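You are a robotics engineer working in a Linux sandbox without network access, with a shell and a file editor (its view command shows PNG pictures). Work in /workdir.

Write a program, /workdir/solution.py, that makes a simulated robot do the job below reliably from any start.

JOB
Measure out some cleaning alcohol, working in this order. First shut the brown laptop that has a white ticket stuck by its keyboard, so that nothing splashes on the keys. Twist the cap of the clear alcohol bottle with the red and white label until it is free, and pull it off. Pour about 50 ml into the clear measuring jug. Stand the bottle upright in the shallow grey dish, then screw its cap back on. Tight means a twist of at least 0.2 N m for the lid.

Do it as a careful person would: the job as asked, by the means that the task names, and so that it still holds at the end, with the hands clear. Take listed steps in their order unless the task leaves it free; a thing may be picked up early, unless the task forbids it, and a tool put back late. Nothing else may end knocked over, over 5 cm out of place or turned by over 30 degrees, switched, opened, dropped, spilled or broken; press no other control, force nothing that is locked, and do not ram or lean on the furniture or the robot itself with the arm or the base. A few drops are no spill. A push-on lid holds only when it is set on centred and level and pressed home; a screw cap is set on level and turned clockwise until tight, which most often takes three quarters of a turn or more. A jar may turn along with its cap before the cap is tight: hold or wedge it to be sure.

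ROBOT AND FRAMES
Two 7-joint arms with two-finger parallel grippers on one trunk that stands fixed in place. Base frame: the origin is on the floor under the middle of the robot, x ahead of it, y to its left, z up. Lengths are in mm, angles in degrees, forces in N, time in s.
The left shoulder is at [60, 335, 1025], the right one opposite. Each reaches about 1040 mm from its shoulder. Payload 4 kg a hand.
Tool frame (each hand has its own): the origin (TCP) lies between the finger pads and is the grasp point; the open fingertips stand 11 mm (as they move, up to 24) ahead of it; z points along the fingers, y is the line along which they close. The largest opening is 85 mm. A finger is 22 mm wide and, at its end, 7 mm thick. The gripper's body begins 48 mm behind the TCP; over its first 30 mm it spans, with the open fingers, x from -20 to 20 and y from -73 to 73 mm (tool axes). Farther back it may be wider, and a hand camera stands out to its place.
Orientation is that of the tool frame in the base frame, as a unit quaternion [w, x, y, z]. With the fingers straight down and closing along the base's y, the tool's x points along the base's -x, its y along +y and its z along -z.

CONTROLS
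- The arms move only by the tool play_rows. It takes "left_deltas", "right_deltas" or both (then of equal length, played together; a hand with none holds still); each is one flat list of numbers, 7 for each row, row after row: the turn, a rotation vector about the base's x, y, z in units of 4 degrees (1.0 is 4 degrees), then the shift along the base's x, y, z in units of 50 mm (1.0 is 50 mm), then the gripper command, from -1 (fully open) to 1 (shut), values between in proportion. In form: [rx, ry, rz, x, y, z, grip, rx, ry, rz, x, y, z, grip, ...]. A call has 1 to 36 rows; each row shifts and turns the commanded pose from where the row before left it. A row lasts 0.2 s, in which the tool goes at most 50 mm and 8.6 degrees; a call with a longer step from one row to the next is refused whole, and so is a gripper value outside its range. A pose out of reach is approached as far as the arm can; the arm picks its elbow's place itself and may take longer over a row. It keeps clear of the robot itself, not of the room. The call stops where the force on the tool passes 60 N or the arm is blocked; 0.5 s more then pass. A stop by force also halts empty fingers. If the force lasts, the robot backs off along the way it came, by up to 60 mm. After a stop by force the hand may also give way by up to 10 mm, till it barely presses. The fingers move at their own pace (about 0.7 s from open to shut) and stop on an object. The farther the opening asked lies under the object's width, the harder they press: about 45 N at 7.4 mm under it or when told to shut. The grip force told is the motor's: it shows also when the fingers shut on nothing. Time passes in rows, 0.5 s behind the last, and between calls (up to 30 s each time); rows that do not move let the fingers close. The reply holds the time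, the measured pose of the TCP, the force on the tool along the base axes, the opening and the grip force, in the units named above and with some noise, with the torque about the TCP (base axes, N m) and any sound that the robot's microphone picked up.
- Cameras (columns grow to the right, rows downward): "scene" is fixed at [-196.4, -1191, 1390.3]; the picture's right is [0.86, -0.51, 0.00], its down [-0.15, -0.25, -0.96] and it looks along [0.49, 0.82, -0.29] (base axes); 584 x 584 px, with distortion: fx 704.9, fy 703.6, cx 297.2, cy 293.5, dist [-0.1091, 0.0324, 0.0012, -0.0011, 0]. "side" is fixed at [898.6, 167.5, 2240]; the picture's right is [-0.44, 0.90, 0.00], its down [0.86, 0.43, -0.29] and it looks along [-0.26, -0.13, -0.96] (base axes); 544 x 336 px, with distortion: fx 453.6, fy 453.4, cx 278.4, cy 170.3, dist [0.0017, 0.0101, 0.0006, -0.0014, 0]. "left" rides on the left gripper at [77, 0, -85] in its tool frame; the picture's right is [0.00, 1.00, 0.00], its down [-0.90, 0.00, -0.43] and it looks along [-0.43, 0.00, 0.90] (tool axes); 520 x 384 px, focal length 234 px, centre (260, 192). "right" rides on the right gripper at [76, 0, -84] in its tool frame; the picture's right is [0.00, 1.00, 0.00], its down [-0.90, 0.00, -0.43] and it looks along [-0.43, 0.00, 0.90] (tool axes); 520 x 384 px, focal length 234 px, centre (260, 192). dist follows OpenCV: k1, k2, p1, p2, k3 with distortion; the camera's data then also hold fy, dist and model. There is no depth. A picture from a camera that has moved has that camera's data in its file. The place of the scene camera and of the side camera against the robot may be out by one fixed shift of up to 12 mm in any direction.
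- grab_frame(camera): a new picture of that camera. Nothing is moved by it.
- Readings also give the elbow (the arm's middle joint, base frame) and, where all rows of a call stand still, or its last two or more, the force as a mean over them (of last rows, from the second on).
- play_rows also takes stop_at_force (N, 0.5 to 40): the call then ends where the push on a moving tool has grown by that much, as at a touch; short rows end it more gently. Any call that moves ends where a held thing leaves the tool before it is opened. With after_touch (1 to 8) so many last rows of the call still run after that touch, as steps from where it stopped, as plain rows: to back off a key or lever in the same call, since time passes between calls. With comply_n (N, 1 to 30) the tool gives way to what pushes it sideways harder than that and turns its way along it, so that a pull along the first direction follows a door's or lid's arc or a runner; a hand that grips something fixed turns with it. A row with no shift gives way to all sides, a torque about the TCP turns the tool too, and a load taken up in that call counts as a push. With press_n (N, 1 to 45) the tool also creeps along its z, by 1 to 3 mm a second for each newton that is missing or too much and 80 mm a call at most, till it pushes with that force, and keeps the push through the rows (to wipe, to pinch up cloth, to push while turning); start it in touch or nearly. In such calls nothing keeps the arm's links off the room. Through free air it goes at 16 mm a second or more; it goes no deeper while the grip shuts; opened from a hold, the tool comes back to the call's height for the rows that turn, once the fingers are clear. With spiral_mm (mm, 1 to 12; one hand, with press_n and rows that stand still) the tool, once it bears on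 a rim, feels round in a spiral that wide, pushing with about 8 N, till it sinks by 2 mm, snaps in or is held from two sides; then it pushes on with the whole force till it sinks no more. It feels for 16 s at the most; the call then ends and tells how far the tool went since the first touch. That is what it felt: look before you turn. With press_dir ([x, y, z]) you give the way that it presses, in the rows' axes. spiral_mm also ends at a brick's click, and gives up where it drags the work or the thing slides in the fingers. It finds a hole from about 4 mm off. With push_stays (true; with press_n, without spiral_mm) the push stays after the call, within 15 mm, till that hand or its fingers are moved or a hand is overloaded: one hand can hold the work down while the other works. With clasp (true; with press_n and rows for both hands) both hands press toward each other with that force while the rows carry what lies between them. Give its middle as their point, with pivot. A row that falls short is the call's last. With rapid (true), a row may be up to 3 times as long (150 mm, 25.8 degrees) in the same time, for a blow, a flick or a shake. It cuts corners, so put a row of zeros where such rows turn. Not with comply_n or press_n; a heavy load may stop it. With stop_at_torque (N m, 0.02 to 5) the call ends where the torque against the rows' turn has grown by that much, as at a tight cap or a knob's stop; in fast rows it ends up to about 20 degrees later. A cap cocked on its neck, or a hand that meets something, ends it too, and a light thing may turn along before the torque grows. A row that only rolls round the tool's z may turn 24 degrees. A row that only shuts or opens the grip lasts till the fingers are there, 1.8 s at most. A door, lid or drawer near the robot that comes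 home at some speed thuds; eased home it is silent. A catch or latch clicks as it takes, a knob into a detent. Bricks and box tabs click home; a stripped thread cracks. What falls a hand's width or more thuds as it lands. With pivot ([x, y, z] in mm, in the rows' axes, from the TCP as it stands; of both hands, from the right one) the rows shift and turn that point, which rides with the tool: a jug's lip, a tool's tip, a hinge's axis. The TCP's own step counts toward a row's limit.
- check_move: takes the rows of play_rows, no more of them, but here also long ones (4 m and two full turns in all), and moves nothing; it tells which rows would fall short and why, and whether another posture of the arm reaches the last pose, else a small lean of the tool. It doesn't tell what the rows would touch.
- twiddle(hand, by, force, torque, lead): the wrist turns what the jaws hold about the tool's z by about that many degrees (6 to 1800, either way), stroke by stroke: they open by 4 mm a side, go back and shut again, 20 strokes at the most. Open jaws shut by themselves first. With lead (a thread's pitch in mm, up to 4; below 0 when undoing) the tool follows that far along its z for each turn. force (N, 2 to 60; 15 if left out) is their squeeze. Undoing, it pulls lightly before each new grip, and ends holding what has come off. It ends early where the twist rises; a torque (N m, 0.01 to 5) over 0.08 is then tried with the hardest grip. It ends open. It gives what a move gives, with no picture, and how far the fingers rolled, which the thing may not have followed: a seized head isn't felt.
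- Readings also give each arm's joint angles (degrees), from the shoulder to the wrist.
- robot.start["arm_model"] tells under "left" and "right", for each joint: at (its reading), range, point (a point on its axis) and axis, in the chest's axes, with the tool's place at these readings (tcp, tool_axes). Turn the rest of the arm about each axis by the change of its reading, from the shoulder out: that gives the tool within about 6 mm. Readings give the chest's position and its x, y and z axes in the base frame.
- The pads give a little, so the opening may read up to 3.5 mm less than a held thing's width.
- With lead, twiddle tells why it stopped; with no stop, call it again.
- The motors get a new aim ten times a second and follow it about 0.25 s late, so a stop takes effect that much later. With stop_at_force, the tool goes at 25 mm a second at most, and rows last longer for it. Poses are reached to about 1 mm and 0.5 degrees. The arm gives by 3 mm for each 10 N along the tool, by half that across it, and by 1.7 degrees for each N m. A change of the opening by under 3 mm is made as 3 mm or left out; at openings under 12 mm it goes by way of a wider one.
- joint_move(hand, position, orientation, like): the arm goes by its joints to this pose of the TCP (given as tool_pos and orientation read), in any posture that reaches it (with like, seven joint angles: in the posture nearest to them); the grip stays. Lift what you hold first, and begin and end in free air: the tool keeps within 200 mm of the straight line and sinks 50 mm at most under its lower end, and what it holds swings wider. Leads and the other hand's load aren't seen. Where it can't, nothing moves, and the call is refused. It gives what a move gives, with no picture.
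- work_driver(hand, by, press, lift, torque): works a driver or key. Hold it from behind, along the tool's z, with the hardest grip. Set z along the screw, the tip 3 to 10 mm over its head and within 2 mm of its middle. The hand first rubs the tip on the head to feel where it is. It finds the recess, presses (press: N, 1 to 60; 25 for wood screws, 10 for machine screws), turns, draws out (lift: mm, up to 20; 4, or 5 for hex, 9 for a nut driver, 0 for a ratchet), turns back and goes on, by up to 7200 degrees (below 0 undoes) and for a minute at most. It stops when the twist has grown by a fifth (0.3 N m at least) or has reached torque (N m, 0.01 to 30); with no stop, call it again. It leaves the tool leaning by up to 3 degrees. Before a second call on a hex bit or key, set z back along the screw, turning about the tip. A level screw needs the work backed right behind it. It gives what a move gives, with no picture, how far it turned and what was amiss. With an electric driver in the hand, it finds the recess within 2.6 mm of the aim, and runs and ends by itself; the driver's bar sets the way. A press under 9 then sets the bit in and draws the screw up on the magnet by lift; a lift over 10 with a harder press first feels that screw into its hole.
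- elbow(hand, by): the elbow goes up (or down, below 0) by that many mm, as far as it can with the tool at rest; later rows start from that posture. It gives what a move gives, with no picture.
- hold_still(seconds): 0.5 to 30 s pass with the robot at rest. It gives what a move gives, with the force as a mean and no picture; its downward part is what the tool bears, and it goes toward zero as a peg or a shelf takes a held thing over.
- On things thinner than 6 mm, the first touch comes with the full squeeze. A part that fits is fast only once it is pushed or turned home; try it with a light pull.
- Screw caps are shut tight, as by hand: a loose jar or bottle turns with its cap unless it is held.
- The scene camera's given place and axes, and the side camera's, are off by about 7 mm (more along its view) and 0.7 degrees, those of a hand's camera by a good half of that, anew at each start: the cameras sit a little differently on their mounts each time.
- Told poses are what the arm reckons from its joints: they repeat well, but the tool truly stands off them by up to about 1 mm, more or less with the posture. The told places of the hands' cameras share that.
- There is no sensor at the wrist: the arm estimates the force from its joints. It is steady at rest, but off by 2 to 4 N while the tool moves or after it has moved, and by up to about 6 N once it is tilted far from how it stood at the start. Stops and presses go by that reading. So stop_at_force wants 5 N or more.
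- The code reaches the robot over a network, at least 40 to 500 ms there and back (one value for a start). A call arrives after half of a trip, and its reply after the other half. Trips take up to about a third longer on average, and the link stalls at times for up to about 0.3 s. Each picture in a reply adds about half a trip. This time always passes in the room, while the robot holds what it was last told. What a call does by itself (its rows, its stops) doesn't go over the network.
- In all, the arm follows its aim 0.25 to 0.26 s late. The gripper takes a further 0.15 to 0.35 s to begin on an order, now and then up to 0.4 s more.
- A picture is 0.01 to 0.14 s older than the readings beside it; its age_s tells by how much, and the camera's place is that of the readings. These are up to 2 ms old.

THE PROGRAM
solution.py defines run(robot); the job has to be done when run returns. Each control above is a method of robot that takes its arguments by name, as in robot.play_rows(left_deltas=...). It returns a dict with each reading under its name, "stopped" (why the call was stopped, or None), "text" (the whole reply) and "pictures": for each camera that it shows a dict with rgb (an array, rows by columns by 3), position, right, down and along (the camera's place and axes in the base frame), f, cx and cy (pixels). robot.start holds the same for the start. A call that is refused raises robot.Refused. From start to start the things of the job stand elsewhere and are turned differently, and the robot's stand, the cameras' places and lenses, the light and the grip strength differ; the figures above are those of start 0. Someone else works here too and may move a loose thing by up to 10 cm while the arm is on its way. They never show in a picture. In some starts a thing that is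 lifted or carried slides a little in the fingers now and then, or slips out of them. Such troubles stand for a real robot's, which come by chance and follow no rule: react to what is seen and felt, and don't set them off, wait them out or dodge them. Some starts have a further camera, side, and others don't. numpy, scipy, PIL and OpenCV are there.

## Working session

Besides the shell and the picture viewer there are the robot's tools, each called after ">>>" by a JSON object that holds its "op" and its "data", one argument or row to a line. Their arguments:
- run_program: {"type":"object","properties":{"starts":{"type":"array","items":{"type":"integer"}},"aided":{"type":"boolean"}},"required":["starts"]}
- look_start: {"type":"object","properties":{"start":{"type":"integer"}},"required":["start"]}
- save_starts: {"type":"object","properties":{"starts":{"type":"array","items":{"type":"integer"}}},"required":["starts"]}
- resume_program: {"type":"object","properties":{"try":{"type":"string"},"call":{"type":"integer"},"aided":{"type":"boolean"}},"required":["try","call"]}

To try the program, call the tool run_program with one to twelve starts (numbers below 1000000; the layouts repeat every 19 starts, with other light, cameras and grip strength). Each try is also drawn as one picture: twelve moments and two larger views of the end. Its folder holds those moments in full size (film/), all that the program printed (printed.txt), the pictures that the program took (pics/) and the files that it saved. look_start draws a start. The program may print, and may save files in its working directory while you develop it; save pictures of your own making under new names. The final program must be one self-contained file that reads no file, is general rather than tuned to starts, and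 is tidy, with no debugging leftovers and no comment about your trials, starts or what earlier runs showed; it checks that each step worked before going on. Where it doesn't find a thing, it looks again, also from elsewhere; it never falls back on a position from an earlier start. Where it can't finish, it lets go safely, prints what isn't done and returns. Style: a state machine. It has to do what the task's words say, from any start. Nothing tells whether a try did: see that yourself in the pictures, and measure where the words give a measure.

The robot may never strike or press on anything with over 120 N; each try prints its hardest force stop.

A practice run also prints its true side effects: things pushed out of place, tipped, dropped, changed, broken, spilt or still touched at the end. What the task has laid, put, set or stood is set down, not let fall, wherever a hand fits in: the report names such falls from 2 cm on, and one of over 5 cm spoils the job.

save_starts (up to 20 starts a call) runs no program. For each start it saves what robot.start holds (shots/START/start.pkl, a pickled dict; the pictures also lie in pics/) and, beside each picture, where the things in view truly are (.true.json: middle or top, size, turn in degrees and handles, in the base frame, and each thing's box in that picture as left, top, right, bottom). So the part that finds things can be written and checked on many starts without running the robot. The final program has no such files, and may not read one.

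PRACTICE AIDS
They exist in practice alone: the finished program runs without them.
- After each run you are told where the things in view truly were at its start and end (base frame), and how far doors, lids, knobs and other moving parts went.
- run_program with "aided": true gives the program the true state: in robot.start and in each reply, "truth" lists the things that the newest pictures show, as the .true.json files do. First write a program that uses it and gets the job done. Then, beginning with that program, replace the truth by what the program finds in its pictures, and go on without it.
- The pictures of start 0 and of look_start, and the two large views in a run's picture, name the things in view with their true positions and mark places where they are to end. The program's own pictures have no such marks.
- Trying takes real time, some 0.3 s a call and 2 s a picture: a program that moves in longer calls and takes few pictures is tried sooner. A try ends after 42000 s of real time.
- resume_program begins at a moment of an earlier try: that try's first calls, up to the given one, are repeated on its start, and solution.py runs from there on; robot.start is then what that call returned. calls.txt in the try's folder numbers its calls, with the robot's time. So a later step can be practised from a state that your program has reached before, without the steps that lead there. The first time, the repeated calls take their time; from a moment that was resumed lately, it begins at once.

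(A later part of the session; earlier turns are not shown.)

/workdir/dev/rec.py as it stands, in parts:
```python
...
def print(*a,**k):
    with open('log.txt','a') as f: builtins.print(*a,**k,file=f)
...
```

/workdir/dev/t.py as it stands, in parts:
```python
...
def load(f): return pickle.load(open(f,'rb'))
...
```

View /workdir/runs/035_start286/film.png

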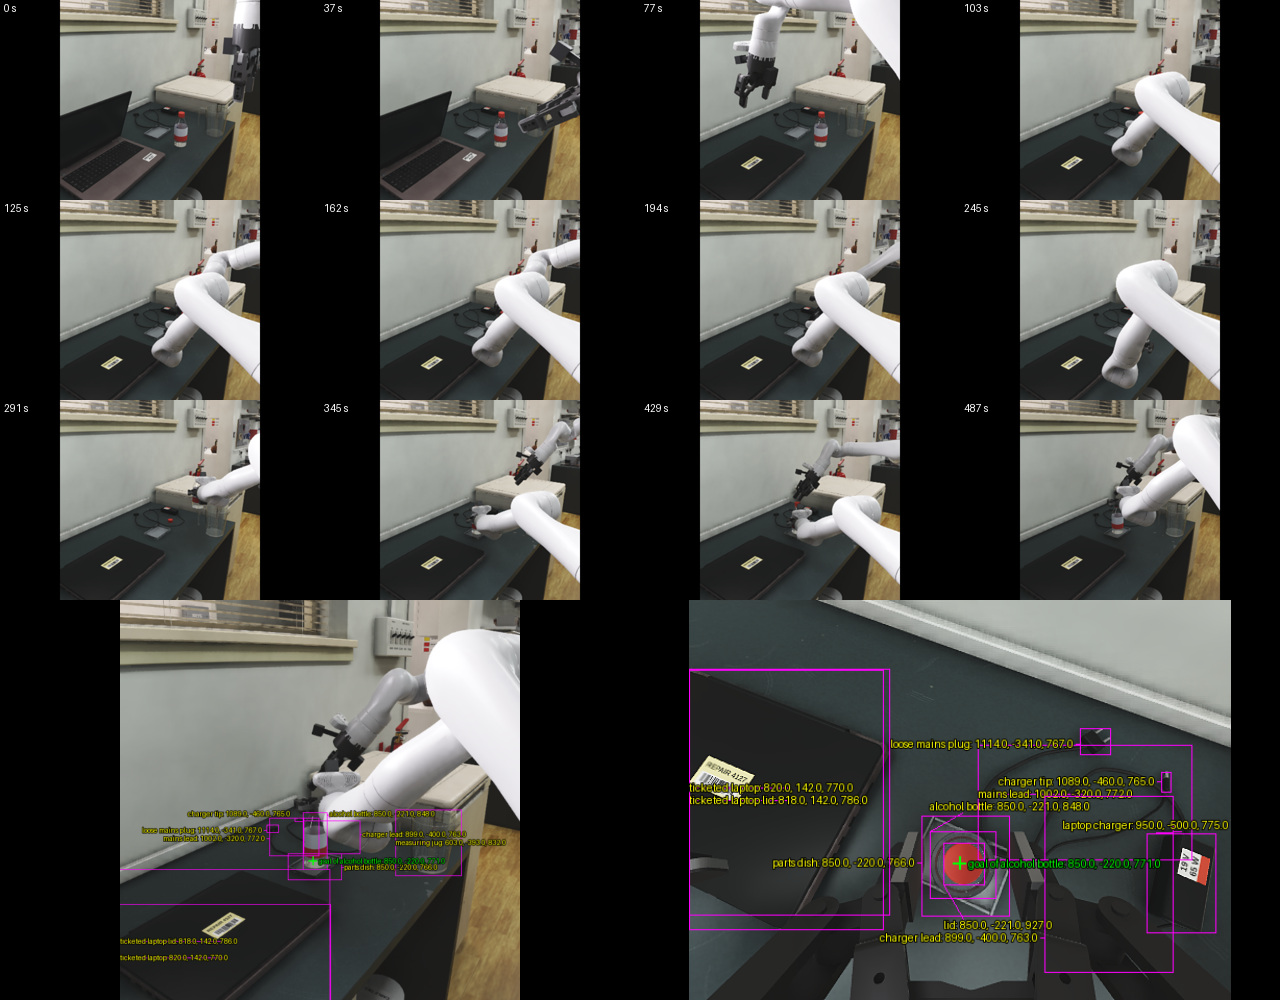

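View /workdir/runs/035_start285/film.png

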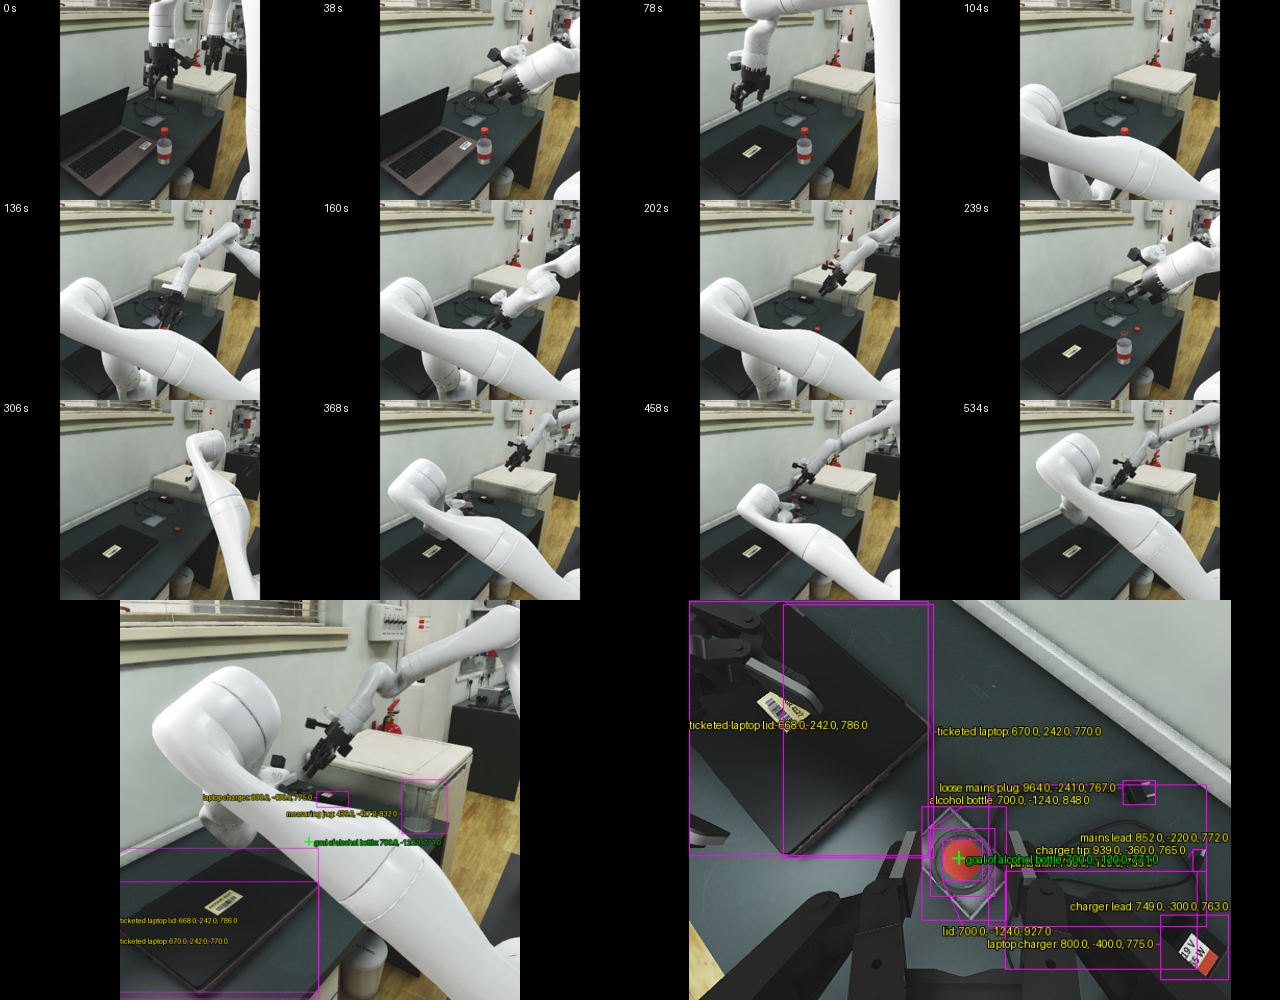

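```bash
cd /workdir && ls runs/035_start286/pics | grep png | tr '\n' ' '; echo; sed -n 85,200p runs/035_start286/calls.txt | cut -c1-150 | tr '\n' ';' | sed 's/ s play_rows/p/g; s/ s hold_still/h/g; s/ s grab_frame/G/g; s/ s check_move/c/g; s/ s joint_move/J/g'
```

```text
000_left.png 000_right.png 000_scene.png 000_side.png 004_left.png 008_right.png 012_right.png 016_right.png 025_left.png 033_left.png 037_left.png 040_left.png 044_left.png 049_left.png 050_left.png 057_right.png 063_left.png 072_left.png 080_left.png 088_left.png 094_right.png 104_right.png 112_right.png 115_left.png 129_right.png 135_left.png 139_left.png 142_left.png 145_left.png 149_left.png 154_right.png 157_left.png 162_left.png 165_left.png 166_right.png 171_left.png 174_left.png 175_right.png 180_left.png 186_left.png 192_right.png 195_left.png 198_right.png 202_left.png 206_left.png 214_right.png 221_left.png 224_left.png 229_right.png 233_left.png 237_left.png 244_left.png 245_left.png 250_right.png 257_left.png 266_left.png 275_left.png 283_left.png 292_left.png 297_left.png 
85 201.2p;86 203.2p;87 207.5J;88 207.7c;89 208.9p;90 210.1h;91 210.2G;92 213.5p;93 214.6h;94 214.8G;95 218.7p;96 220.4h;97 221.8p;98 224.3p;99 225.1p;100 225.2c;101 227.1p;102 228.1p;103 228.3c;104 230.1p;105 231.3h;106 231.4G;107 231.7c;108 233.5p;109 233.8c;110 235.6p;111 236.8h;112 236.9G;113 244.7p;114 245.9h;115 246.0G;116 248.1p;117 249.2h;118 249.3G;119 251.3p;120 252.5h;121 252.6G;122 254.1p;123 255.6p;124 256.7h;125 256.9G;126 257.2c;127 259.1p;128 260.2h;129 260.4G;130 263.6p;131 264.8h;132 264.9G;133 270.3p;134 272.4p;135 273.5h;136 273.7G;137 277.4p;138 278.6h;139 278.7G;140 279.1G;141 286.8p;142 290.9p;143 293.0h;144 293.2G;145 296.2p;146 297.4h;147 297.5G;148 297.9G;149 305.6p;150 310.6p;151 312.8h;152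 312.9G;153 316.4p;154 319.8p;155 325.9p;156 327.0h;157 327.1G;158 328.4p;159 330.8J;160 331.0c;161 332.2p;162 333.4h;163 333.5G;164 336.2p;165 337.3h;166 337.5G;167 339.5p;168 340.7h;169 340.8G;170 344.1p;171 345.2h;172 345.3G;173 346.8p;174 349.2p;175 350.4h;176 350.5G;177 351.9p;178 354.6J;179 354.8c;180 356.8p;181 362.3p;182 363.4h;183 363.6G;184 365.9p;185 369.6p;186 371.5p;187 374.4p;188 375.2p;189 376.4h;190 376.5G;191 379.0p;192 380.1h;193 380.2G;194 380.6c;195 383.6p;196 384.8h;197 384.9G;198 386.9p;199 388.6p;200 389.7h;
```

```bash
cd /workdir && python3 - <<'EOF'
import cv2, numpy as np, json
tiles=[]
for n in ['089_left','088_left','112_right','115_left','129_right','135_left','139_left','149_left','157_left','171_left']:
    im=cv2.imread(f'runs/035_start286/pics/{n}.png')
    if im is None: continue
    cv2.putText(im,n,(5,20),0,0.7,(0,255,255),2); tiles.append(im)
    j=json.load(open(f'runs/035_start286/pics/{n}.json')); print(n,{k:j[k] for k in j if k in('position','clock','time')})
cv2.imwrite('view/slip286.png',np.vstack([np.hstack(tiles[i:i+3]) for i in (0,3,6)]))
EOF
sed -n 74,86p runs/035_start286/calls.txt | tr '\n' ';'
```

```text
088_left {'position': [662.6, -123.4, 932.9]}
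112_right {'position': [403.0, -443.2, 1174.7]}
115_left {'position': [662.5, -122.0, 1121.5]}
129_right {'position': [402.7, -443.9, 1174.6]}
135_left {'position': [624.4, -15.0, 1102.8]}
139_left {'position': [620.8, -22.0, 933.7]}
149_left {'position': [666.9, -143.1, 933.3]}
157_left {'position': [666.4, -142.6, 1122.3]}
171_left {'position': [635.1, -282.0, 1094.3]}
74 176.1 s play_rows;75 177.3 s hold_still;76 177.4 s grab_frame;77 179.6 s check_move;78 183.2 s play_rows;79 191.2 s play_rows;80 193.8 s play_rows;81 195.1 s play_rows;82 196.9 s play_rows;83 198.1 s hold_still;84 198.2 s grab_frame;85 201.2 s play_rows;86 203.2 s play_rows;[ WARN:0@0.020] global loadsave.cpp:275 findDecoder imread_('runs/035_start286/pics/089_left.png'): can't open/read file: check file path/integrity
```

View /workdir/view/slip286.png

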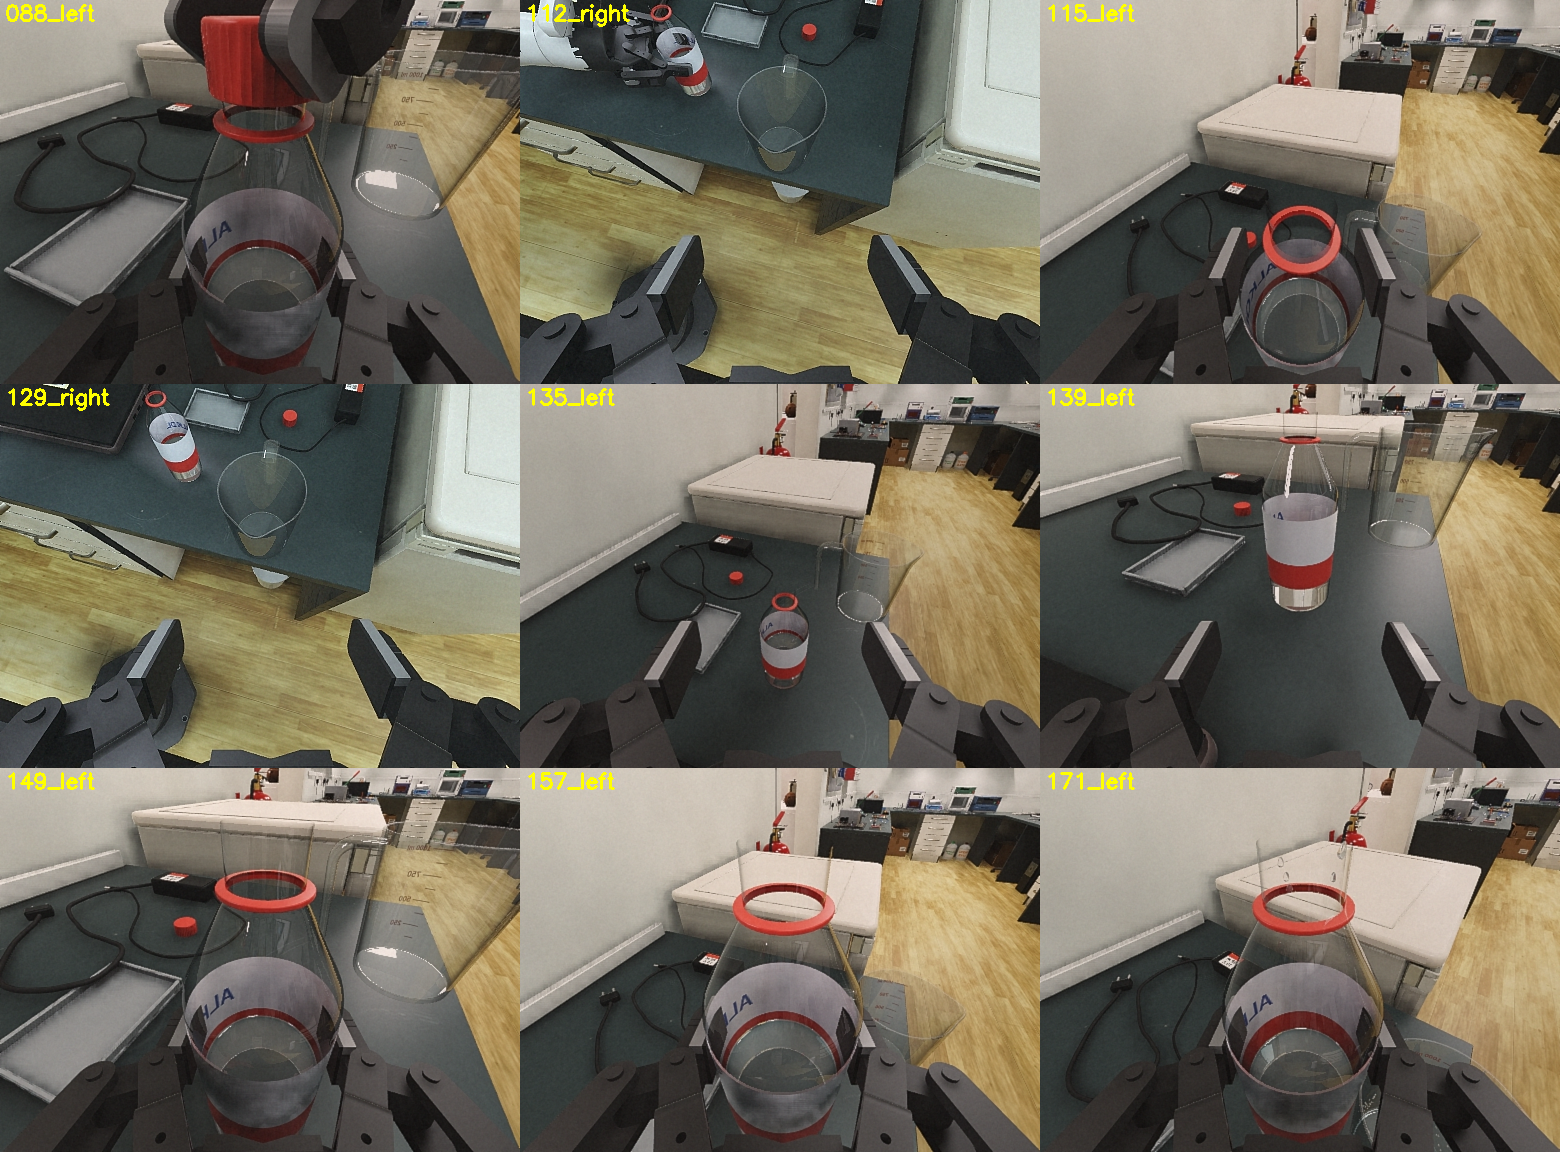

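```bash
cd /workdir && cat dev/slides.py; python3 dev/slides.py 2>&1 | tail -30; grep -l "> regrip" runs/*/log.txt; grep -l "left hand): the held thing left" runs/*/log.txt runs/*/printed.txt; sed -n 1,75p src/d_bottle.py
```

```text
import re,glob,sys,numpy as np
for f in sorted(glob.glob('/workdir/runs/%s*/log.txt'%(sys.argv[1] if len(sys.argv)>1 else '0[12]'))):
    prev=None; st=''; out=[]
    for l in open(f):
        if l.startswith('>'): st=l.split()[1]
        m=re.search(r'fit_held.*lean ([\d.]+).*intool \[(.*)\]',l)
        if m:
            v=np.array(m[2].split(),float)
            if prev is not None and abs(v[0]-prev[0])>1.5 and st not in('take_bottle','set_cap'): out.append('%s %.0f/%.0f'%(st,prev[0]-v[0],float(m[1])))
            prev=v
        if 'left the tool' in l and '[' in l: out.append(st+' SLIP')
    if prev is not None: print(f.split('/')[-2],out)
024_start199 ['put_cap_down SLIP']
024_start201 []
025_start196 ['stand_bottle 2/2']
025_start197 []
025_start198 []
025_start200 []
025_start202 []
025_start203 ['put_cap_down SLIP']
025_start204 ['go_to_dish 15/19']
025_start207 []
026_start197 []
026_start204 ['measure 4/3', 'go_to_dish 5/2', 'stand_bottle 6/2']
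026_start210 []
026_start211 []
026_start212 []
026_start213 []
026_start214 []
026_start215 []
026_start216 ['stand_bottle 4/2']
026_start217 []
026_start218 []
026_start219 []
027_start220 []
027_start221 ['put_cap_down SLIP', 'fetch_cap SLIP']
027_start222 ['go_to_jug 2/0']
027_start224 []
027_start226 []
027_start238 []
029_start220 []
029_start227 ['put_cap_down SLIP']
runs/024_start187/log.txt
runs/024_start189/log.txt
runs/024_start193/log.txt
runs/024_start194/log.txt
runs/033_start244/log.txt
runs/024_start194/log.txt
runs/035_start286/printed.txt


# ---------------------------------------------------------------- bottle and cap

# Heights over the bottle's foot.
BOTTLE = dict(radius=32.4, inner=31.0, band=34.3, white=60.2, label=101.6, ring=150.0, ring_top=151.7, mouth=168.0)
CAP = dict(radius=15.0, seat=155.0, height=16.0, middle=8.0)
RING_RADIUS, GRIP_HEIGHT = 14.85, 80.0
LOWEST_LEVEL = BOTTLE["band"] + 3.5  # the liquid does not show below this


class Round:
    """A round thing: the middle of its underside, and its axis."""

    def __init__(self, foot, axis=UP):
        self.foot, self.axis = np.asarray(foot, float), unit(axis)

    def at(self, height):
        return self.foot + height * self.axis

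    def lean(self):
        return float(np.degrees(np.arccos(np.clip(self.axis[2], -1, 1))))

    def lowest(self):
        """The height of a cap's lowest point."""
        return self.corners(CAP["radius"], 0, CAP["height"])[:, 2].min()

    def in_tool(self, tool):
        return Round((self.foot - tool[0]) @ tool[1], self.axis @ tool[1])

    def carried_by(self, tool):
        return Round(tool[0] + tool[1] @ self.foot, tool[1] @ self.axis)

    def flipped(self):
        return Round(self.at(CAP["height"]), -self.axis)

    def changed(self, shift, spin=(0, 0, 0)):
        """Shifted, and turned about the height at which it is gripped."""
        axis = from_rotvec(np.array(spin, float)) @ self.axis
        return Round(self.at(GRIP_HEIGHT) + shift - GRIP_HEIGHT * axis, axis)

    def facing(self, view, radius):
        """The way to the camera and across it, and half the angle of the wall that the camera sees."""
        out = view.eye - self.foot
        out = out - (out @ self.axis) * self.axis + [1e-6, 0, 0]
        half = np.degrees(np.arccos(min(radius / np.linalg.norm(out), 1)))
        return unit(out), np.cross(self.axis, unit(out)), half

    def hoop(self, view, height, radius, first, last, n):
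        """Part of a circle round the axis; the angles count from the side that faces the camera."""
        near, across, _ = self.facing(view, radius)
        a = np.radians(first + (np.arange(n) + 0.5) / n * (last - first))[:, None]
        return self.at(height) + radius * (np.cos(a) * near + np.sin(a) * across), np.cos(a) * across - np.sin(a) * near

    def flanks(self, view, low, high, radius, n):
        near, across, half = self.facing(view, radius)
        left, right = (radius * (np.cos(a) * near + np.sin(a) * across) for a in np.radians([-half, half]))
        return joined([line(self.at(low) + right, self.at(high) + right, n),
                       line(self.at(high) + left, self.at(low) + left, n)])

    def corners(self, radius, low, high):
        across = unit(np.cross(self.axis, [0.6, 0.8, 0.01]))
        return np.array([self.at(h) + radius * turn(self.axis, a) @ across
                         for a in range(0, 360, 30) for h in (low, high)])


def cap_edges(cap, view):
    """The red outline of the cap, all but its lower edge."""
    half = cap.facing(view, CAP["radius"])[2]
    edges = [Edge(view, cap.hoop(view, CAP["height"], CAP["radius"], half, 360 - half, 20), "red", "fall")]
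    return edges + [Edge(view, cap.flanks(view, 1, CAP["height"] - 1, CAP["radius"], 4), "red", "fall")]


def ring_edges(bottle, view):
    """The outline of the red ring under the cap, on the bare neck."""
```

```bash
cd /workdir && python3 dev/slides.py 024 | head -20; python3 dev/slides.py 033; grep -n "left hand): the held" -B12 -A14 runs/024_start194/log.txt | cut -c1-190
```

```text
024_start187 []
024_start189 ['tighten 2/0']
024_start190 ['put_cap_down SLIP']
024_start192 ['set_cap SLIP', 'put_cap_down SLIP', 'put_cap_down SLIP']
024_start193 []
024_start194 ['go_to_jug SLIP']
024_start199 ['put_cap_down SLIP']
024_start201 []
033_start241 ['measure 4/3', 'measure 4/2']
033_start244 ['go_to_jug 29/5', 'go_to_jug 4/2', 'measure 4/2', 'go_to_dish 9/5']
033_start250 []
033_start251 ['put_cap_down SLIP', 'put_cap_down SLIP', 'pour 3/50', 'pour 4/50', 'measure 5/2', 'stand_bottle 3/1']
033_start252 ['go_to_jug 2/1', 'measure 3/1', 'measure 3/1']
033_start253 []
033_start254 ['put_cap_down SLIP']
033_start255 ['pour 3/50']
033_start256 []
033_start257 ['measure 2/2', 'go_to_dish 2/1']
033_start258 []
033_start266 []
30-   stroke to az 69 Tz -0.03 0.11 F [-0.2, 1.3, 0.3] w 29.7 elbows 1211 1269 q [-37, 55, -77, 103, 42, 34, 23]
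31-  #14 fit_held  R[ 562.9 -100.3  759. ] lean 0.5 err [ 0.6  0.1 -1. ] intool [-78.5  -1.1  17. ]
32-  #14 cap_height  158.1 
33-   stroke to az 70 Tz 0.08 0.12 F [-0.4, 2.1, 1.4] w 29.2 elbows 1211 1267 q [-37, 56, -77, 102, 41, 35, 24]
34-  #15 fit_held  R[ 562.7 -100.2  759.1] lean 0.4 err [ 0.5  0.2 -0.9] intool [-78.4  -1.   16.8]
35-  #15 cap_height  159.2 
36-  #16 fit_cap  R[ 563.  -102.4  980. ] lean 0.0 m0.67 err [ 0.  -0.4 -1. ] tilt 0 intool [-12.    0.3  21.6]
37-> put_cap_down t 167.1 real 526 q [15, 64, -7, 108, 53, -68, -3] [-39, 52, -83, 97, 36, 42, 25] low elbows [1210, 1267]
38-   [play_rows] stopped in row 7 (right hand): force
39-  #17 find_cap  R[ 570.7 -250.1  759.5] lean 0.0 err [-0.3 -0.1 -0.5] tilt 0 intool [-57.1   0.4  76.4]
40-> go_to_jug t 184.8 real 597 q [15, 64, -7, 108, 53, -68, -3] [-50, 23, -65, 116, 33, 17, -10] low elbows [1210, 1334]
41-  #18 find_shape jug P[ 575.5 -438.8] 213 err [-0.3 -0.4]
42:   [play_rows] stopped in row 6 (left hand): the held thing left the tool; the commanded pose is now the measured one
43:go_to_jug: the left hand did not get to its place: stopped in row 6 (left hand): the held thing left the tool; the commanded pose is now the measured one
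44-> recover t 196.9 real 638 q [14, 52, -9, 111, 55, -62, -10] [-50, -8, 4, 126, -46, 53, 90] low elbows [1211, 1417]
45-> go_to_bottle t 208.3 real 667 q [-1, 23, -6, 120, 79, -64, -37] [-47, -20, 4, 125, -49, 62, 86] low elbows [1285, 1421]
46-  #19 find_bottle  R[ 567.2 -108.1  760. ] lean 0.0 err [ 1.2 -0.1 -0. ]
47-> take_bottle t 211.9 real 677 q [0, 36, -5, 124, 72, -68, -19] [-47, -20, 4, 125, -49, 62, 86] low elbows [1364, 1422]
48-  #20 fit_standing  R[ 566.6 -107.8  759.6] lean 0.0 err [ 0.6  0.2 -0.4]
49-  #21 fit_standing  R[ 566.5 -107.8  759.5] lean 0.0 err [ 0.5  0.2 -0.5]
50-  #22 fit_standing  R[ 566.3 -107.9  759.2] lean 0.0 err [ 0.3  0.1 -0.8]
51-  #22 fit_with_mount  R[ 566.3 -107.9  759.3] lean 0.0 err [ 0.3  0.1 -0.7]
52-  #23 fit_held  R[ 565.8 -107.3  759. ] lean 0.6 err [-0.9  0.9 -1. ] intool [-78.8  -0.2  16.8]
53-> go_to_jug t 228.4 real 726 q [14, 64, -10, 106, 54, -65, -3] [-47, -20, 4, 125, -49, 62, 86] low elbows [1207, 1422]
54-  #24 find_shape jug P[ 574.5 -439. ] 213 err [-1.2 -0.5]
55-  #25 fit_held  R[ 566.1 -107.2  948.4] lean 0.6 err [-0.6 -0.  -1.6] intool [-79.1  -0.2  16.7]
56-  #26 fit_held  R[ 665.1 -380.   914.5] lean 0.2 err [ 0.9 -0.9 -2.5] intool [-79.2  -0.2  17.8]
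57-> pour t 243.4 real 784 q [44, 61, -5, 62, 22, -23, -14] [-48, -8, 6, 126, -46, 52, 89] low elbows [1209, 1440]
```

```bash
cd /workdir && grep -n "> regrip" -B7 -A4 runs/033_start244/log.txt runs/024_start187/log.txt runs/024_start189/log.txt runs/024_start193/log.txt | cut -d/ -f2- | cut -c1-170; sed -n 75,200p src/d_bottle.py
```

```text
033_start244/log.txt-51-  #22 fit_standing  R[461.2 151.7 760. ] lean 0.0 err [ 0.2 -0.3  0. ]
033_start244/log.txt-52-  #23 fit_standing  R[461.1 151.7 759.8] lean 0.0 err [ 0.1 -0.3 -0.2]
033_start244/log.txt-53-  #23 fit_with_mount  R[461.1 151.7 759.8] lean 0.0 err [ 0.1 -0.3 -0.2]
033_start244/log.txt-54-  #24 fit_held  R[461.7 151.  759.4] lean 0.4 err [-0.1 -0.6 -0.6] intool [-78.9  -0.5  18.1]
033_start244/log.txt-55-> go_to_jug t 272.7 real 944 q [-28, 64, -10, 127, 89, -69, 11] [-44, -20, 6, 126, -48, 60, 85] low elbows [1207, 1419]
033_start244/log.txt-56-  #25 find_shape jug P[ 560.4 -245. ] 18 err [0.2 0.5]
033_start244/log.txt-57-  #26 fit_held  R[463.1 145.6 918. ] lean 5.0 err [ 0.7  0.5 -0.3] intool [-107.6   -0.9   29.4]
033_start244/log.txt:58:> regrip t 281.1 real 980 q [-30, 31, -14, 130, 95, -72, -21] [-37, -10, 0, 127, -46, 56, 93] low elbows [1208, 1438]
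033_start244/log.txt-59-   [play_rows] stopped in row 27 (left hand): force
033_start244/log.txt-60-> go_to_bottle t 301.6 real 1054 q [-42, 54, -2, 126, 111, -72, 0] [-37, -10, 0, 127, -46, 56, 93] low elbows [1267, 1439]
033_start244/log.txt-61-  #27 find_bottle  R[461.3 152.6 761.2] lean 0.0 err [0.3 0.6 1.2]
033_start244/log.txt-62-> take_bottle t 308.4 real 1075 q [-44, 35, -2, 126, 115, -84, -18] [-43, -20, 7, 125, -48, 60, 84] low elbows [1273, 1420]
--
024_start187/log.txt-37-> put_cap_down t 185.9 real 574 q [-28, 64, -10, 127, 89, -69, 12] [-2, 52, -72, 84, 27, 44, 34] low elbows [1206, 1265]
024_start187/log.txt-38-   [play_rows] stopped in row 9 (right hand): force
024_start187/log.txt-39-  #17 find_cap  R[495.5 -48.9 760.4] lean 0.0 err [-0.5 -0.9  0.4] tilt 0 intool [-57.   -0.9  75.7]
024_start187/log.txt-40-> go_to_jug t 205.7 real 653 q [-28, 64, -10, 127, 89, -69, 12] [-23, 20, -59, 116, 20, 16, 2] low elbows [1207, 1330]
024_start187/log.txt-41-  #18 find_shape jug P[ 558.6 -244.7] 9 err [-1.6  0.7]
024_start187/log.txt-42-  #19 fit_held  R[462.4 152.8 949.5] lean 0.3 err [ 0.1 -0.6 -0.5] intool [-78.9  -0.5  16.6]
024_start187/log.txt-43-   TEST REGRIP
024_start187/log.txt:44:> regrip t 222.2 real 714 q [-31, 31, -14, 130, 95, -72, -20] [-31, -11, 4, 128, -45, 55, 91] low elbows [1207, 1429]
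024_start187/log.txt-45-   [play_rows] stopped in row 28 (left hand): force
024_start187/log.txt-46-> go_to_bottle t 237.8 real 767 q [-43, 63, 0, 123, 111, -76, 6] [-31, -11, 4, 128, -45, 55, 91] low elbows [1203, 1437]
024_start187/log.txt-47-  #20 find_bottle  R[459.7 152.5 761.2] lean 0.0 err [-0.3  0.5  1.2]
024_start187/log.txt-48-> take_bottle t 245.8 real 791 q [-44, 35, -2, 126, 115, -85, -17] [-37, -20, 10, 125, -46, 58, 82] low elbows [1214, 1419]
--
024_start189/log.txt-37-> put_cap_down t 158.8 real 502 q [14, 63, -9, 119, 50, -73, 7] [1, 18, -8, 107, 132, -47, -82] low elbows [1214, 1376]
024_start189/log.txt-38-   [play_rows] stopped in row 9 (right hand): force
024_start189/log.txt-39-  #17 find_cap  R[ 569.9 -236.7  760.7] lean 0.0 err [-1.1 -0.7  0.7] tilt 0 intool [-55.6   1.3  77.4]
024_start189/log.txt-40-> go_to_jug t 177.3 real 567 q [14, 63, -9, 119, 50, -73, 7] [-55, 31, -79, 116, 58, 25, -33] low elbows [1215, 1334]
024_start189/log.txt-41-  #18 find_shape jug P[ 621.1 -463.7] 110 err [-0.6 -1.4]
024_start189/log.txt-42-  #19 fit_held  R[503.2 -82.3 949.9] lean 0.2 err [ 0.1  0.3 -0.1] intool [-78.5   0.3  17.4]
024_start189/log.txt-43-   TEST REGRIP
024_start189/log.txt:44:> regrip t 193.4 real 619 q [10, 34, -14, 122, 56, -57, -16] [-47, -3, 2, 121, -47, 48, 85] low elbows [1214, 1385]
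024_start189/log.txt-45-   [play_rows] stopped in row 28 (left hand): force
024_start189/log.txt-46-> go_to_bottle t 207.1 real 663 q [-1, 65, -2, 131, 67, -83, 16] [-47, -3, 2, 121, -47, 48, 85] low elbows [1205, 1445]
024_start189/log.txt-47-  #20 find_bottle  R[502.6 -82.6 761.9] lean 0.0 err [-0.4  1.4  1.9]
024_start189/log.txt-48-> take_bottle t 213.7 real 681 q [-2, 33, -3, 135, 72, -73, -11] [-46, -20, 5, 125, -49, 61, 86] low elbows [1205, 1421]
--
024_start193/log.txt-37-> put_cap_down t 174.0 real 563 q [-24, 64, -11, 128, 85, -69, 13] [-6, 54, -78, 86, 35, 46, 28] low elbows [1207, 1254]
024_start193/log.txt-38-   [play_rows] stopped in row 9 (right hand): force
024_start193/log.txt-39-  #17 find_cap  R[547.2 -21.8 760. ] lean 0.0 err [-0.8 -0.8 -0. ] tilt 0 intool [-57.2  -0.4  76.6]
024_start193/log.txt-40-> go_to_jug t 193.3 real 635 q [-24, 64, -11, 128, 85, -69, 13] [-16, 28, -57, 107, 35, 20, -11] low elbows [1207, 1323]
024_start193/log.txt-41-  #18 find_shape jug P[ 567.5 -278.8] 53 err [-1.6 -0.2]
024_start193/log.txt-42-  #19 fit_held  R[466.6 128.5 948.8] lean 0.2 err [-0.2 -2.3 -1.2] intool [-79.3  -0.1  17.8]
024_start193/log.txt-43-   TEST REGRIP
024_start193/log.txt:44:> regrip t 209.5 real 694 q [-28, 31, -16, 130, 91, -70, -20] [-32, -10, 6, 127, -44, 55, 91] low elbows [1208, 1406]
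024_start193/log.txt-45-   [play_rows] stopped in row 28 (left hand): force
024_start193/log.txt-46-> go_to_bottle t 224.5 real 743 q [-40, 63, -1, 125, 108, -75, 8] [-32, -10, 6, 127, -44, 55, 91] low elbows [1204, 1438]
024_start193/log.txt-47-  #20 find_bottle  R[463.8 129.3 760.9] lean 0.0 err [-1.2 -0.7  0.9]
024_start193/log.txt-48-> take_bottle t 232.0 real 766 q [-41, 34, -2, 128, 112, -83, -17] [-36, -20, 11, 125, -46, 58, 82] low elbows [1214, 1419]
    """The outline of the red ring under the cap, on the bare neck."""
    half = bottle.facing(view, CAP["radius"])[2]
    return [Edge(view, bottle.hoop(view, BOTTLE["ring"], RING_RADIUS, -half - 4, half + 4, 20), "red", "fall"),
            Edge(view, bottle.hoop(view, BOTTLE["ring_top"], RING_RADIUS, half + 8, 352 - half, 20), "red", "fall")]


def label_edges(bottle, view):
    r = BOTTLE["radius"]
    half = 0.85 * bottle.facing(view, r)[2]
    return [Edge(view, bottle.hoop(view, BOTTLE["band"], r, -half, half, 12), "red", "fall"),
            Edge(view, bottle.hoop(view, BOTTLE["white"], r, -half, half, 12), "red", "rise"),
            Edge(view, bottle.flanks(view, BOTTLE["band"] + 2, BOTTLE["white"] - 2, r, 4), "red", "fall"),
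            Edge(view, bottle.hoop(view, BOTTLE["label"], r, -half, half, 12), "light", "step"),
            Edge(view, bottle.hoop(view, BOTTLE["label"], r, 85, 275, 24), "light", "step")]


def bottle_edges(bottle, view, capped):
    neck = ring_edges(bottle, view)
    if capped:
        neck = neck[:1] + cap_edges(Round(bottle.at(CAP["seat"]), bottle.axis), view)
    return neck + label_edges(bottle, view)


def red_spots(view):
    """The middles of the picture's red patches."""
    count, _, stats, middles = cv2.connectedComponentsWithStats(((view.redness > 0.2) * view.free).astype(np.uint8))
    return [middles[k] for k in range(1, count) if stats[k, cv2.CC_STAT_AREA] >= 12]


def matched(edges, shares, least=60):
    """The share of the edges' visible length in the picture that was found."""
    lengths = np.array([np.linalg.norm(np.diff(e.view.project(e.points), axis=0), axis=1).clip(0, 2).mean()
                        * e.visible().sum() for e in edges])
    return float(shares @ lengths / max(lengths.sum(), least))


def find_bottle(views, desks, capped):
    """Finds the bottle standing at one of these heights, or gives None."""
    top = CAP["seat"] + CAP["height"] / 2 if capped else BOTTLE["ring"]
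    band, guesses = (BOTTLE["band"] + BOTTLE["white"]) / 2, []
    for view in views:
        for spot in red_spots(view):
            ray = view.ray(spot)
            for height, behind in ((top, 0), (band, 0.8 * BOTTLE["radius"])):
                guesses += [view.on_level(spot, z + height) - height * UP + behind * unit(ray * [1, 1, 0])
                            for z in desks if ray[2] < -0.15 and z + height < view.eye[2] - 30]

    def model(foot):
        return [e for view in views for e in bottle_edges(Round(foot), view, capped)]

    def colour(foot):
        total = 0
        for view in views:
            bottle = Round(foot)
            red = np.vstack([bottle.hoop(view, top, 12, 0, 360, 6)[0], bottle.hoop(view, 50, 30, -50, 50, 6)[0]])
            plain = np.vstack([bottle.hoop(view, top, 30, 60, 300, 6)[0], bottle.hoop(view, 88, 30, -50, 50, 6)[0]])
            for points, sign in ((red, 1), (plain, -1)):
                total += sign * np.sum((view.sample(view.redness, view.project(points)) > 0.2) * view.sees(points))
        return total

    best, best_match = None, 0.55
    for guess in sorted(guesses, key=colour, reverse=True)[:3]:
        pixels = max(view.f / np.linalg.norm(guess - view.eye) for view in views)
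        foot, shares = fit_edges(model, guess, (10, 10, 10 if len(desks) > 1 else 1),
                                 np.geomspace(max(8, 16 * pixels), 2.5, 5))
        if matched(model(foot), shares) > best_match:
            best, best_match = Round(foot), matched(model(foot), shares)
    return best


def fit_standing(views, guess, capped, rise):
    """The upright bottle near a guess, whose height may be off by rise, or None."""
    def model(p):
        return [e for view in views for e in bottle_edges(guess.changed(p), view, capped)]

    pixels = views[-1].f / np.linalg.norm(guess.at(GRIP_HEIGHT) - views[-1].eye)
    shift, shares = fit_edges(model, np.zeros(3), (4, 4, rise), np.geomspace(max(5 * pixels, 5), 2.5, 5))
    return guess.changed(shift) if matched(model(shift), shares) > 0.5 else None


def fit_with_mount(views, guess, capped, mount):
    """The upright bottle and the camera's true mount, from pictures taken on the way to the bottle."""
    def mounted(p):
        place, axes = turned_mount(mount, p[3:6])
        return place + p[6:], axes

    def model(p):
        return [e for view in views for e in bottle_edges(guess.changed(p[:3]), view.mount_at(mounted(p)), capped)]

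    p, shares = fit_edges(model, np.zeros(9), (3, 3, 3, 0.4, 0.4, 0.4, 0.3, 0.3, 0.3), (7, 4, 2.5, 2))
    return (guess.changed(p[:3]), mounted(p)) if matched(model(p), shares) > 0.5 else (None, mount)


def fit_mount(view, bottle, mount):
    """The camera's true mount, from the ring of an open bottle whose place is known."""
    def model(p):
        return ring_edges(bottle.changed(p[3:]), view.mount_at(turned_mount(mount, p[:3])))

    p, shares = fit_edges(model, np.zeros(6), (0.4, 0.4, 0.4, 1.2, 1.2, 1.2), (5, 3, 2))
    return turned_mount(mount, p[:3]) if matched(model(p), shares) > 0.7 else mount


def fit_held(view, guess, capped):
    """The bottle in the camera's own hand, where it may have slid and turned between the pads, or None."""
    tcp, across = view.tool[0], view.tool[1][:, 1]

    def edges(bottle):
        ring, label = ring_edges(bottle, view), label_edges(bottle, view)
        return ring[:1 if capped else 2] + [label[1], *label[3:]]

    def fitted(start):
        p, shares = fit_edges(lambda p: edges(start.changed(p[:3], p[3] * across)), np.zeros(4), (2, 2, 2, 1.5),
                              (7, 5, 3, 2.5))
        bottle = start.changed(p[:3], p[3] * across)
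        return bottle, matched(edges(bottle), shares) * (shares[0] > 0.6)

    def likeliest(lean):
        """The bottle at this lean whose ring lies best on the picture's red."""
        axis = turn(across, lean) @ guess.axis
        shifts = box(np.arange(-8, 9), (-1, 0, 1), -np.arange(65, 135, 0.7))
        feet = tcp + shifts @ [np.cross(across, axis), across, axis]
        rings = [Round((0, 0, 0), axis).corners(RING_RADIUS + out, BOTTLE["ring"] + 0.5, BOTTLE["ring_top"])
                 for out in (-1, 1.5)]
        on, off = (view.sample(view.redness, view.project(feet[:, None] + ring)).clip(0, 0.3).mean(1) for ring in rings)
        return Round(feet[np.argmax(on - off)], axis)
```

```bash
cd /workdir && cat > solution.py <<'EOF'
import numpy as np
def run(robot):
    def show(tag,o):
        t={x['name']:x for x in o.get('truth') or []}.get('alcohol bottle',{})
        print(tag,'t',o['clock'],'tcp',o['left_tool_pos'],'w',o['left_grip_width'],'F',o['left_gripper_force'],o.get('stopped'),t.get('centre'),t.get('tilt'))
    show('start',robot.start)
    o=robot.hold_still(seconds=0.5); show('rest',o)
    g=1-2*34/85
    o=robot.play_rows(left_deltas=[0,0,0,0,0,0,g]); show('closer',o)
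    for k in range(2):
        o=robot.play_rows(left_deltas=[v for s in (.13,.27,.4,.27,.13) for v in (0,0,0,0,0,s*(1,-1)[k],g)]); show('moved',o)
    o=robot.hold_still(seconds=1); show('rest',o)
    p=robot.grab_frame(camera='left')
    print([ (x['name'],x.get('centre'),x.get('tilt')) for x in p.get('truth') or [] if 'bottle' in x['name']])
EOF
```

```text
(no output)
```

>>> {"op": "resume_program", "data": {
  "try": "035_start286",
  "call": 94,
  "aided": true
}}

```text
start 286: the program ran to its end; ended at 223 s after 6 calls; force stops 0; side effects: alcohol bottle tipped; spilled 9 ml or g; something was spilt; picture: runs/036_start286/film.png
truly, at the start (base frame, mm): ticketed laptop lid middle [909.0, 144.0, 914.0], turned to 70.0 degrees (shut 0.0, open 112.0); alcohol bottle middle [686.0, -186.0, 844.0], turned 96.0 degrees; measuring jug middle [603.0, -393.0, 832.0], turned 6.0 degrees; parts dish middle [850.0, -220.0, 766.0], turned 90.0 degrees; lid middle [686.0, -186.0, 923.0], turned 96.0 degrees
truly, at the end (base frame, mm): ticketed laptop lid middle [818.0, 142.0, 786.0], turned to -0.0 degrees (shut 0.0, open 112.0); alcohol bottle middle [680.0, -307.0, 792.0], turned -155.0 degrees; measuring jug middle [603.0, -393.0, 832.0], turned 6.0 degrees; parts dish middle [850.0, -220.0, 766.0], turned 90.0 degrees; lid middle [868.0, -382.0, 768.0], turned 45.0 degrees; ticketed laptop test button middle [929.0, -9.0, 781.0], slid to -0.0 (shut 0.0, open 2.0); charger lead middle [899.0, -400.0, 763.0]; mains lead middle [1002.0, -320.0, 772.0]; ticketed laptop middle [820.0, 142.0, 770.0], turned -89.0 degrees
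truly, parts that move: ticketed laptop lid turns from 0 (shut) to 112 (open) degrees: 70 at the start, -0 to 70 on the way, -0 at the end; ticketed laptop power button slides from 0 (shut) to 2 (open) mm: -0 at the start, -0 to -0 on the way, -0 at the end; ticketed laptop test button slides from 0 (shut) to 2 (open) mm: -0 at the start, -0 to -0 on the way, -0 at the end; right desk top drawer slides from 0 (shut) to 430 (open) mm: 0 at the start, 0 to 0 on the way, 0 at the end; right desk second drawer slides from 0 (shut) to 430 (open) mm: 0 at the start, 0 to 0 on the way, 0 at the end
start t 214.8 tcp [685.8, -185.3, 1029.7] w 59.7 F 23.5 None [686.0, -187.0, 992.0] 8
rest t 216.0 tcp [685.8, -185.3, 1029.8] w 59.7 F 23.4 None [687.0, -187.0, 992.0] 8
closer t 217.4 tcp [685.8, -185.4, 1029.3] w 59.3 F 31.6 None [687.0, -187.0, 991.0] 8
moved t 219.1 tcp [685.9, -185.2, 1091.2] w 49.0 F 0.0 stopped in row 5 (left hand): the held thing left the tool; the commanded pose is now the measured one [731.0, -293.0, 805.0] 80
moved t 220.7 tcp [685.8, -185.3, 1031.2] w 33.8 F 0.0 None [680.0, -307.0, 792.0] 90
rest t 222.3 tcp [685.8, -185.3, 1031.2] w 33.8 F 0.1 None [680.0, -307.0, 792.0] 90
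[('alcohol bottle', [680.0, -307.0, 792.0], 90)]
```

```bash
cd /workdir && cp old/final_b.py solution.py && md5sum solution.py
```

```text
7a3d53b862b7d68834973f95b4e507b9  solution.py
```

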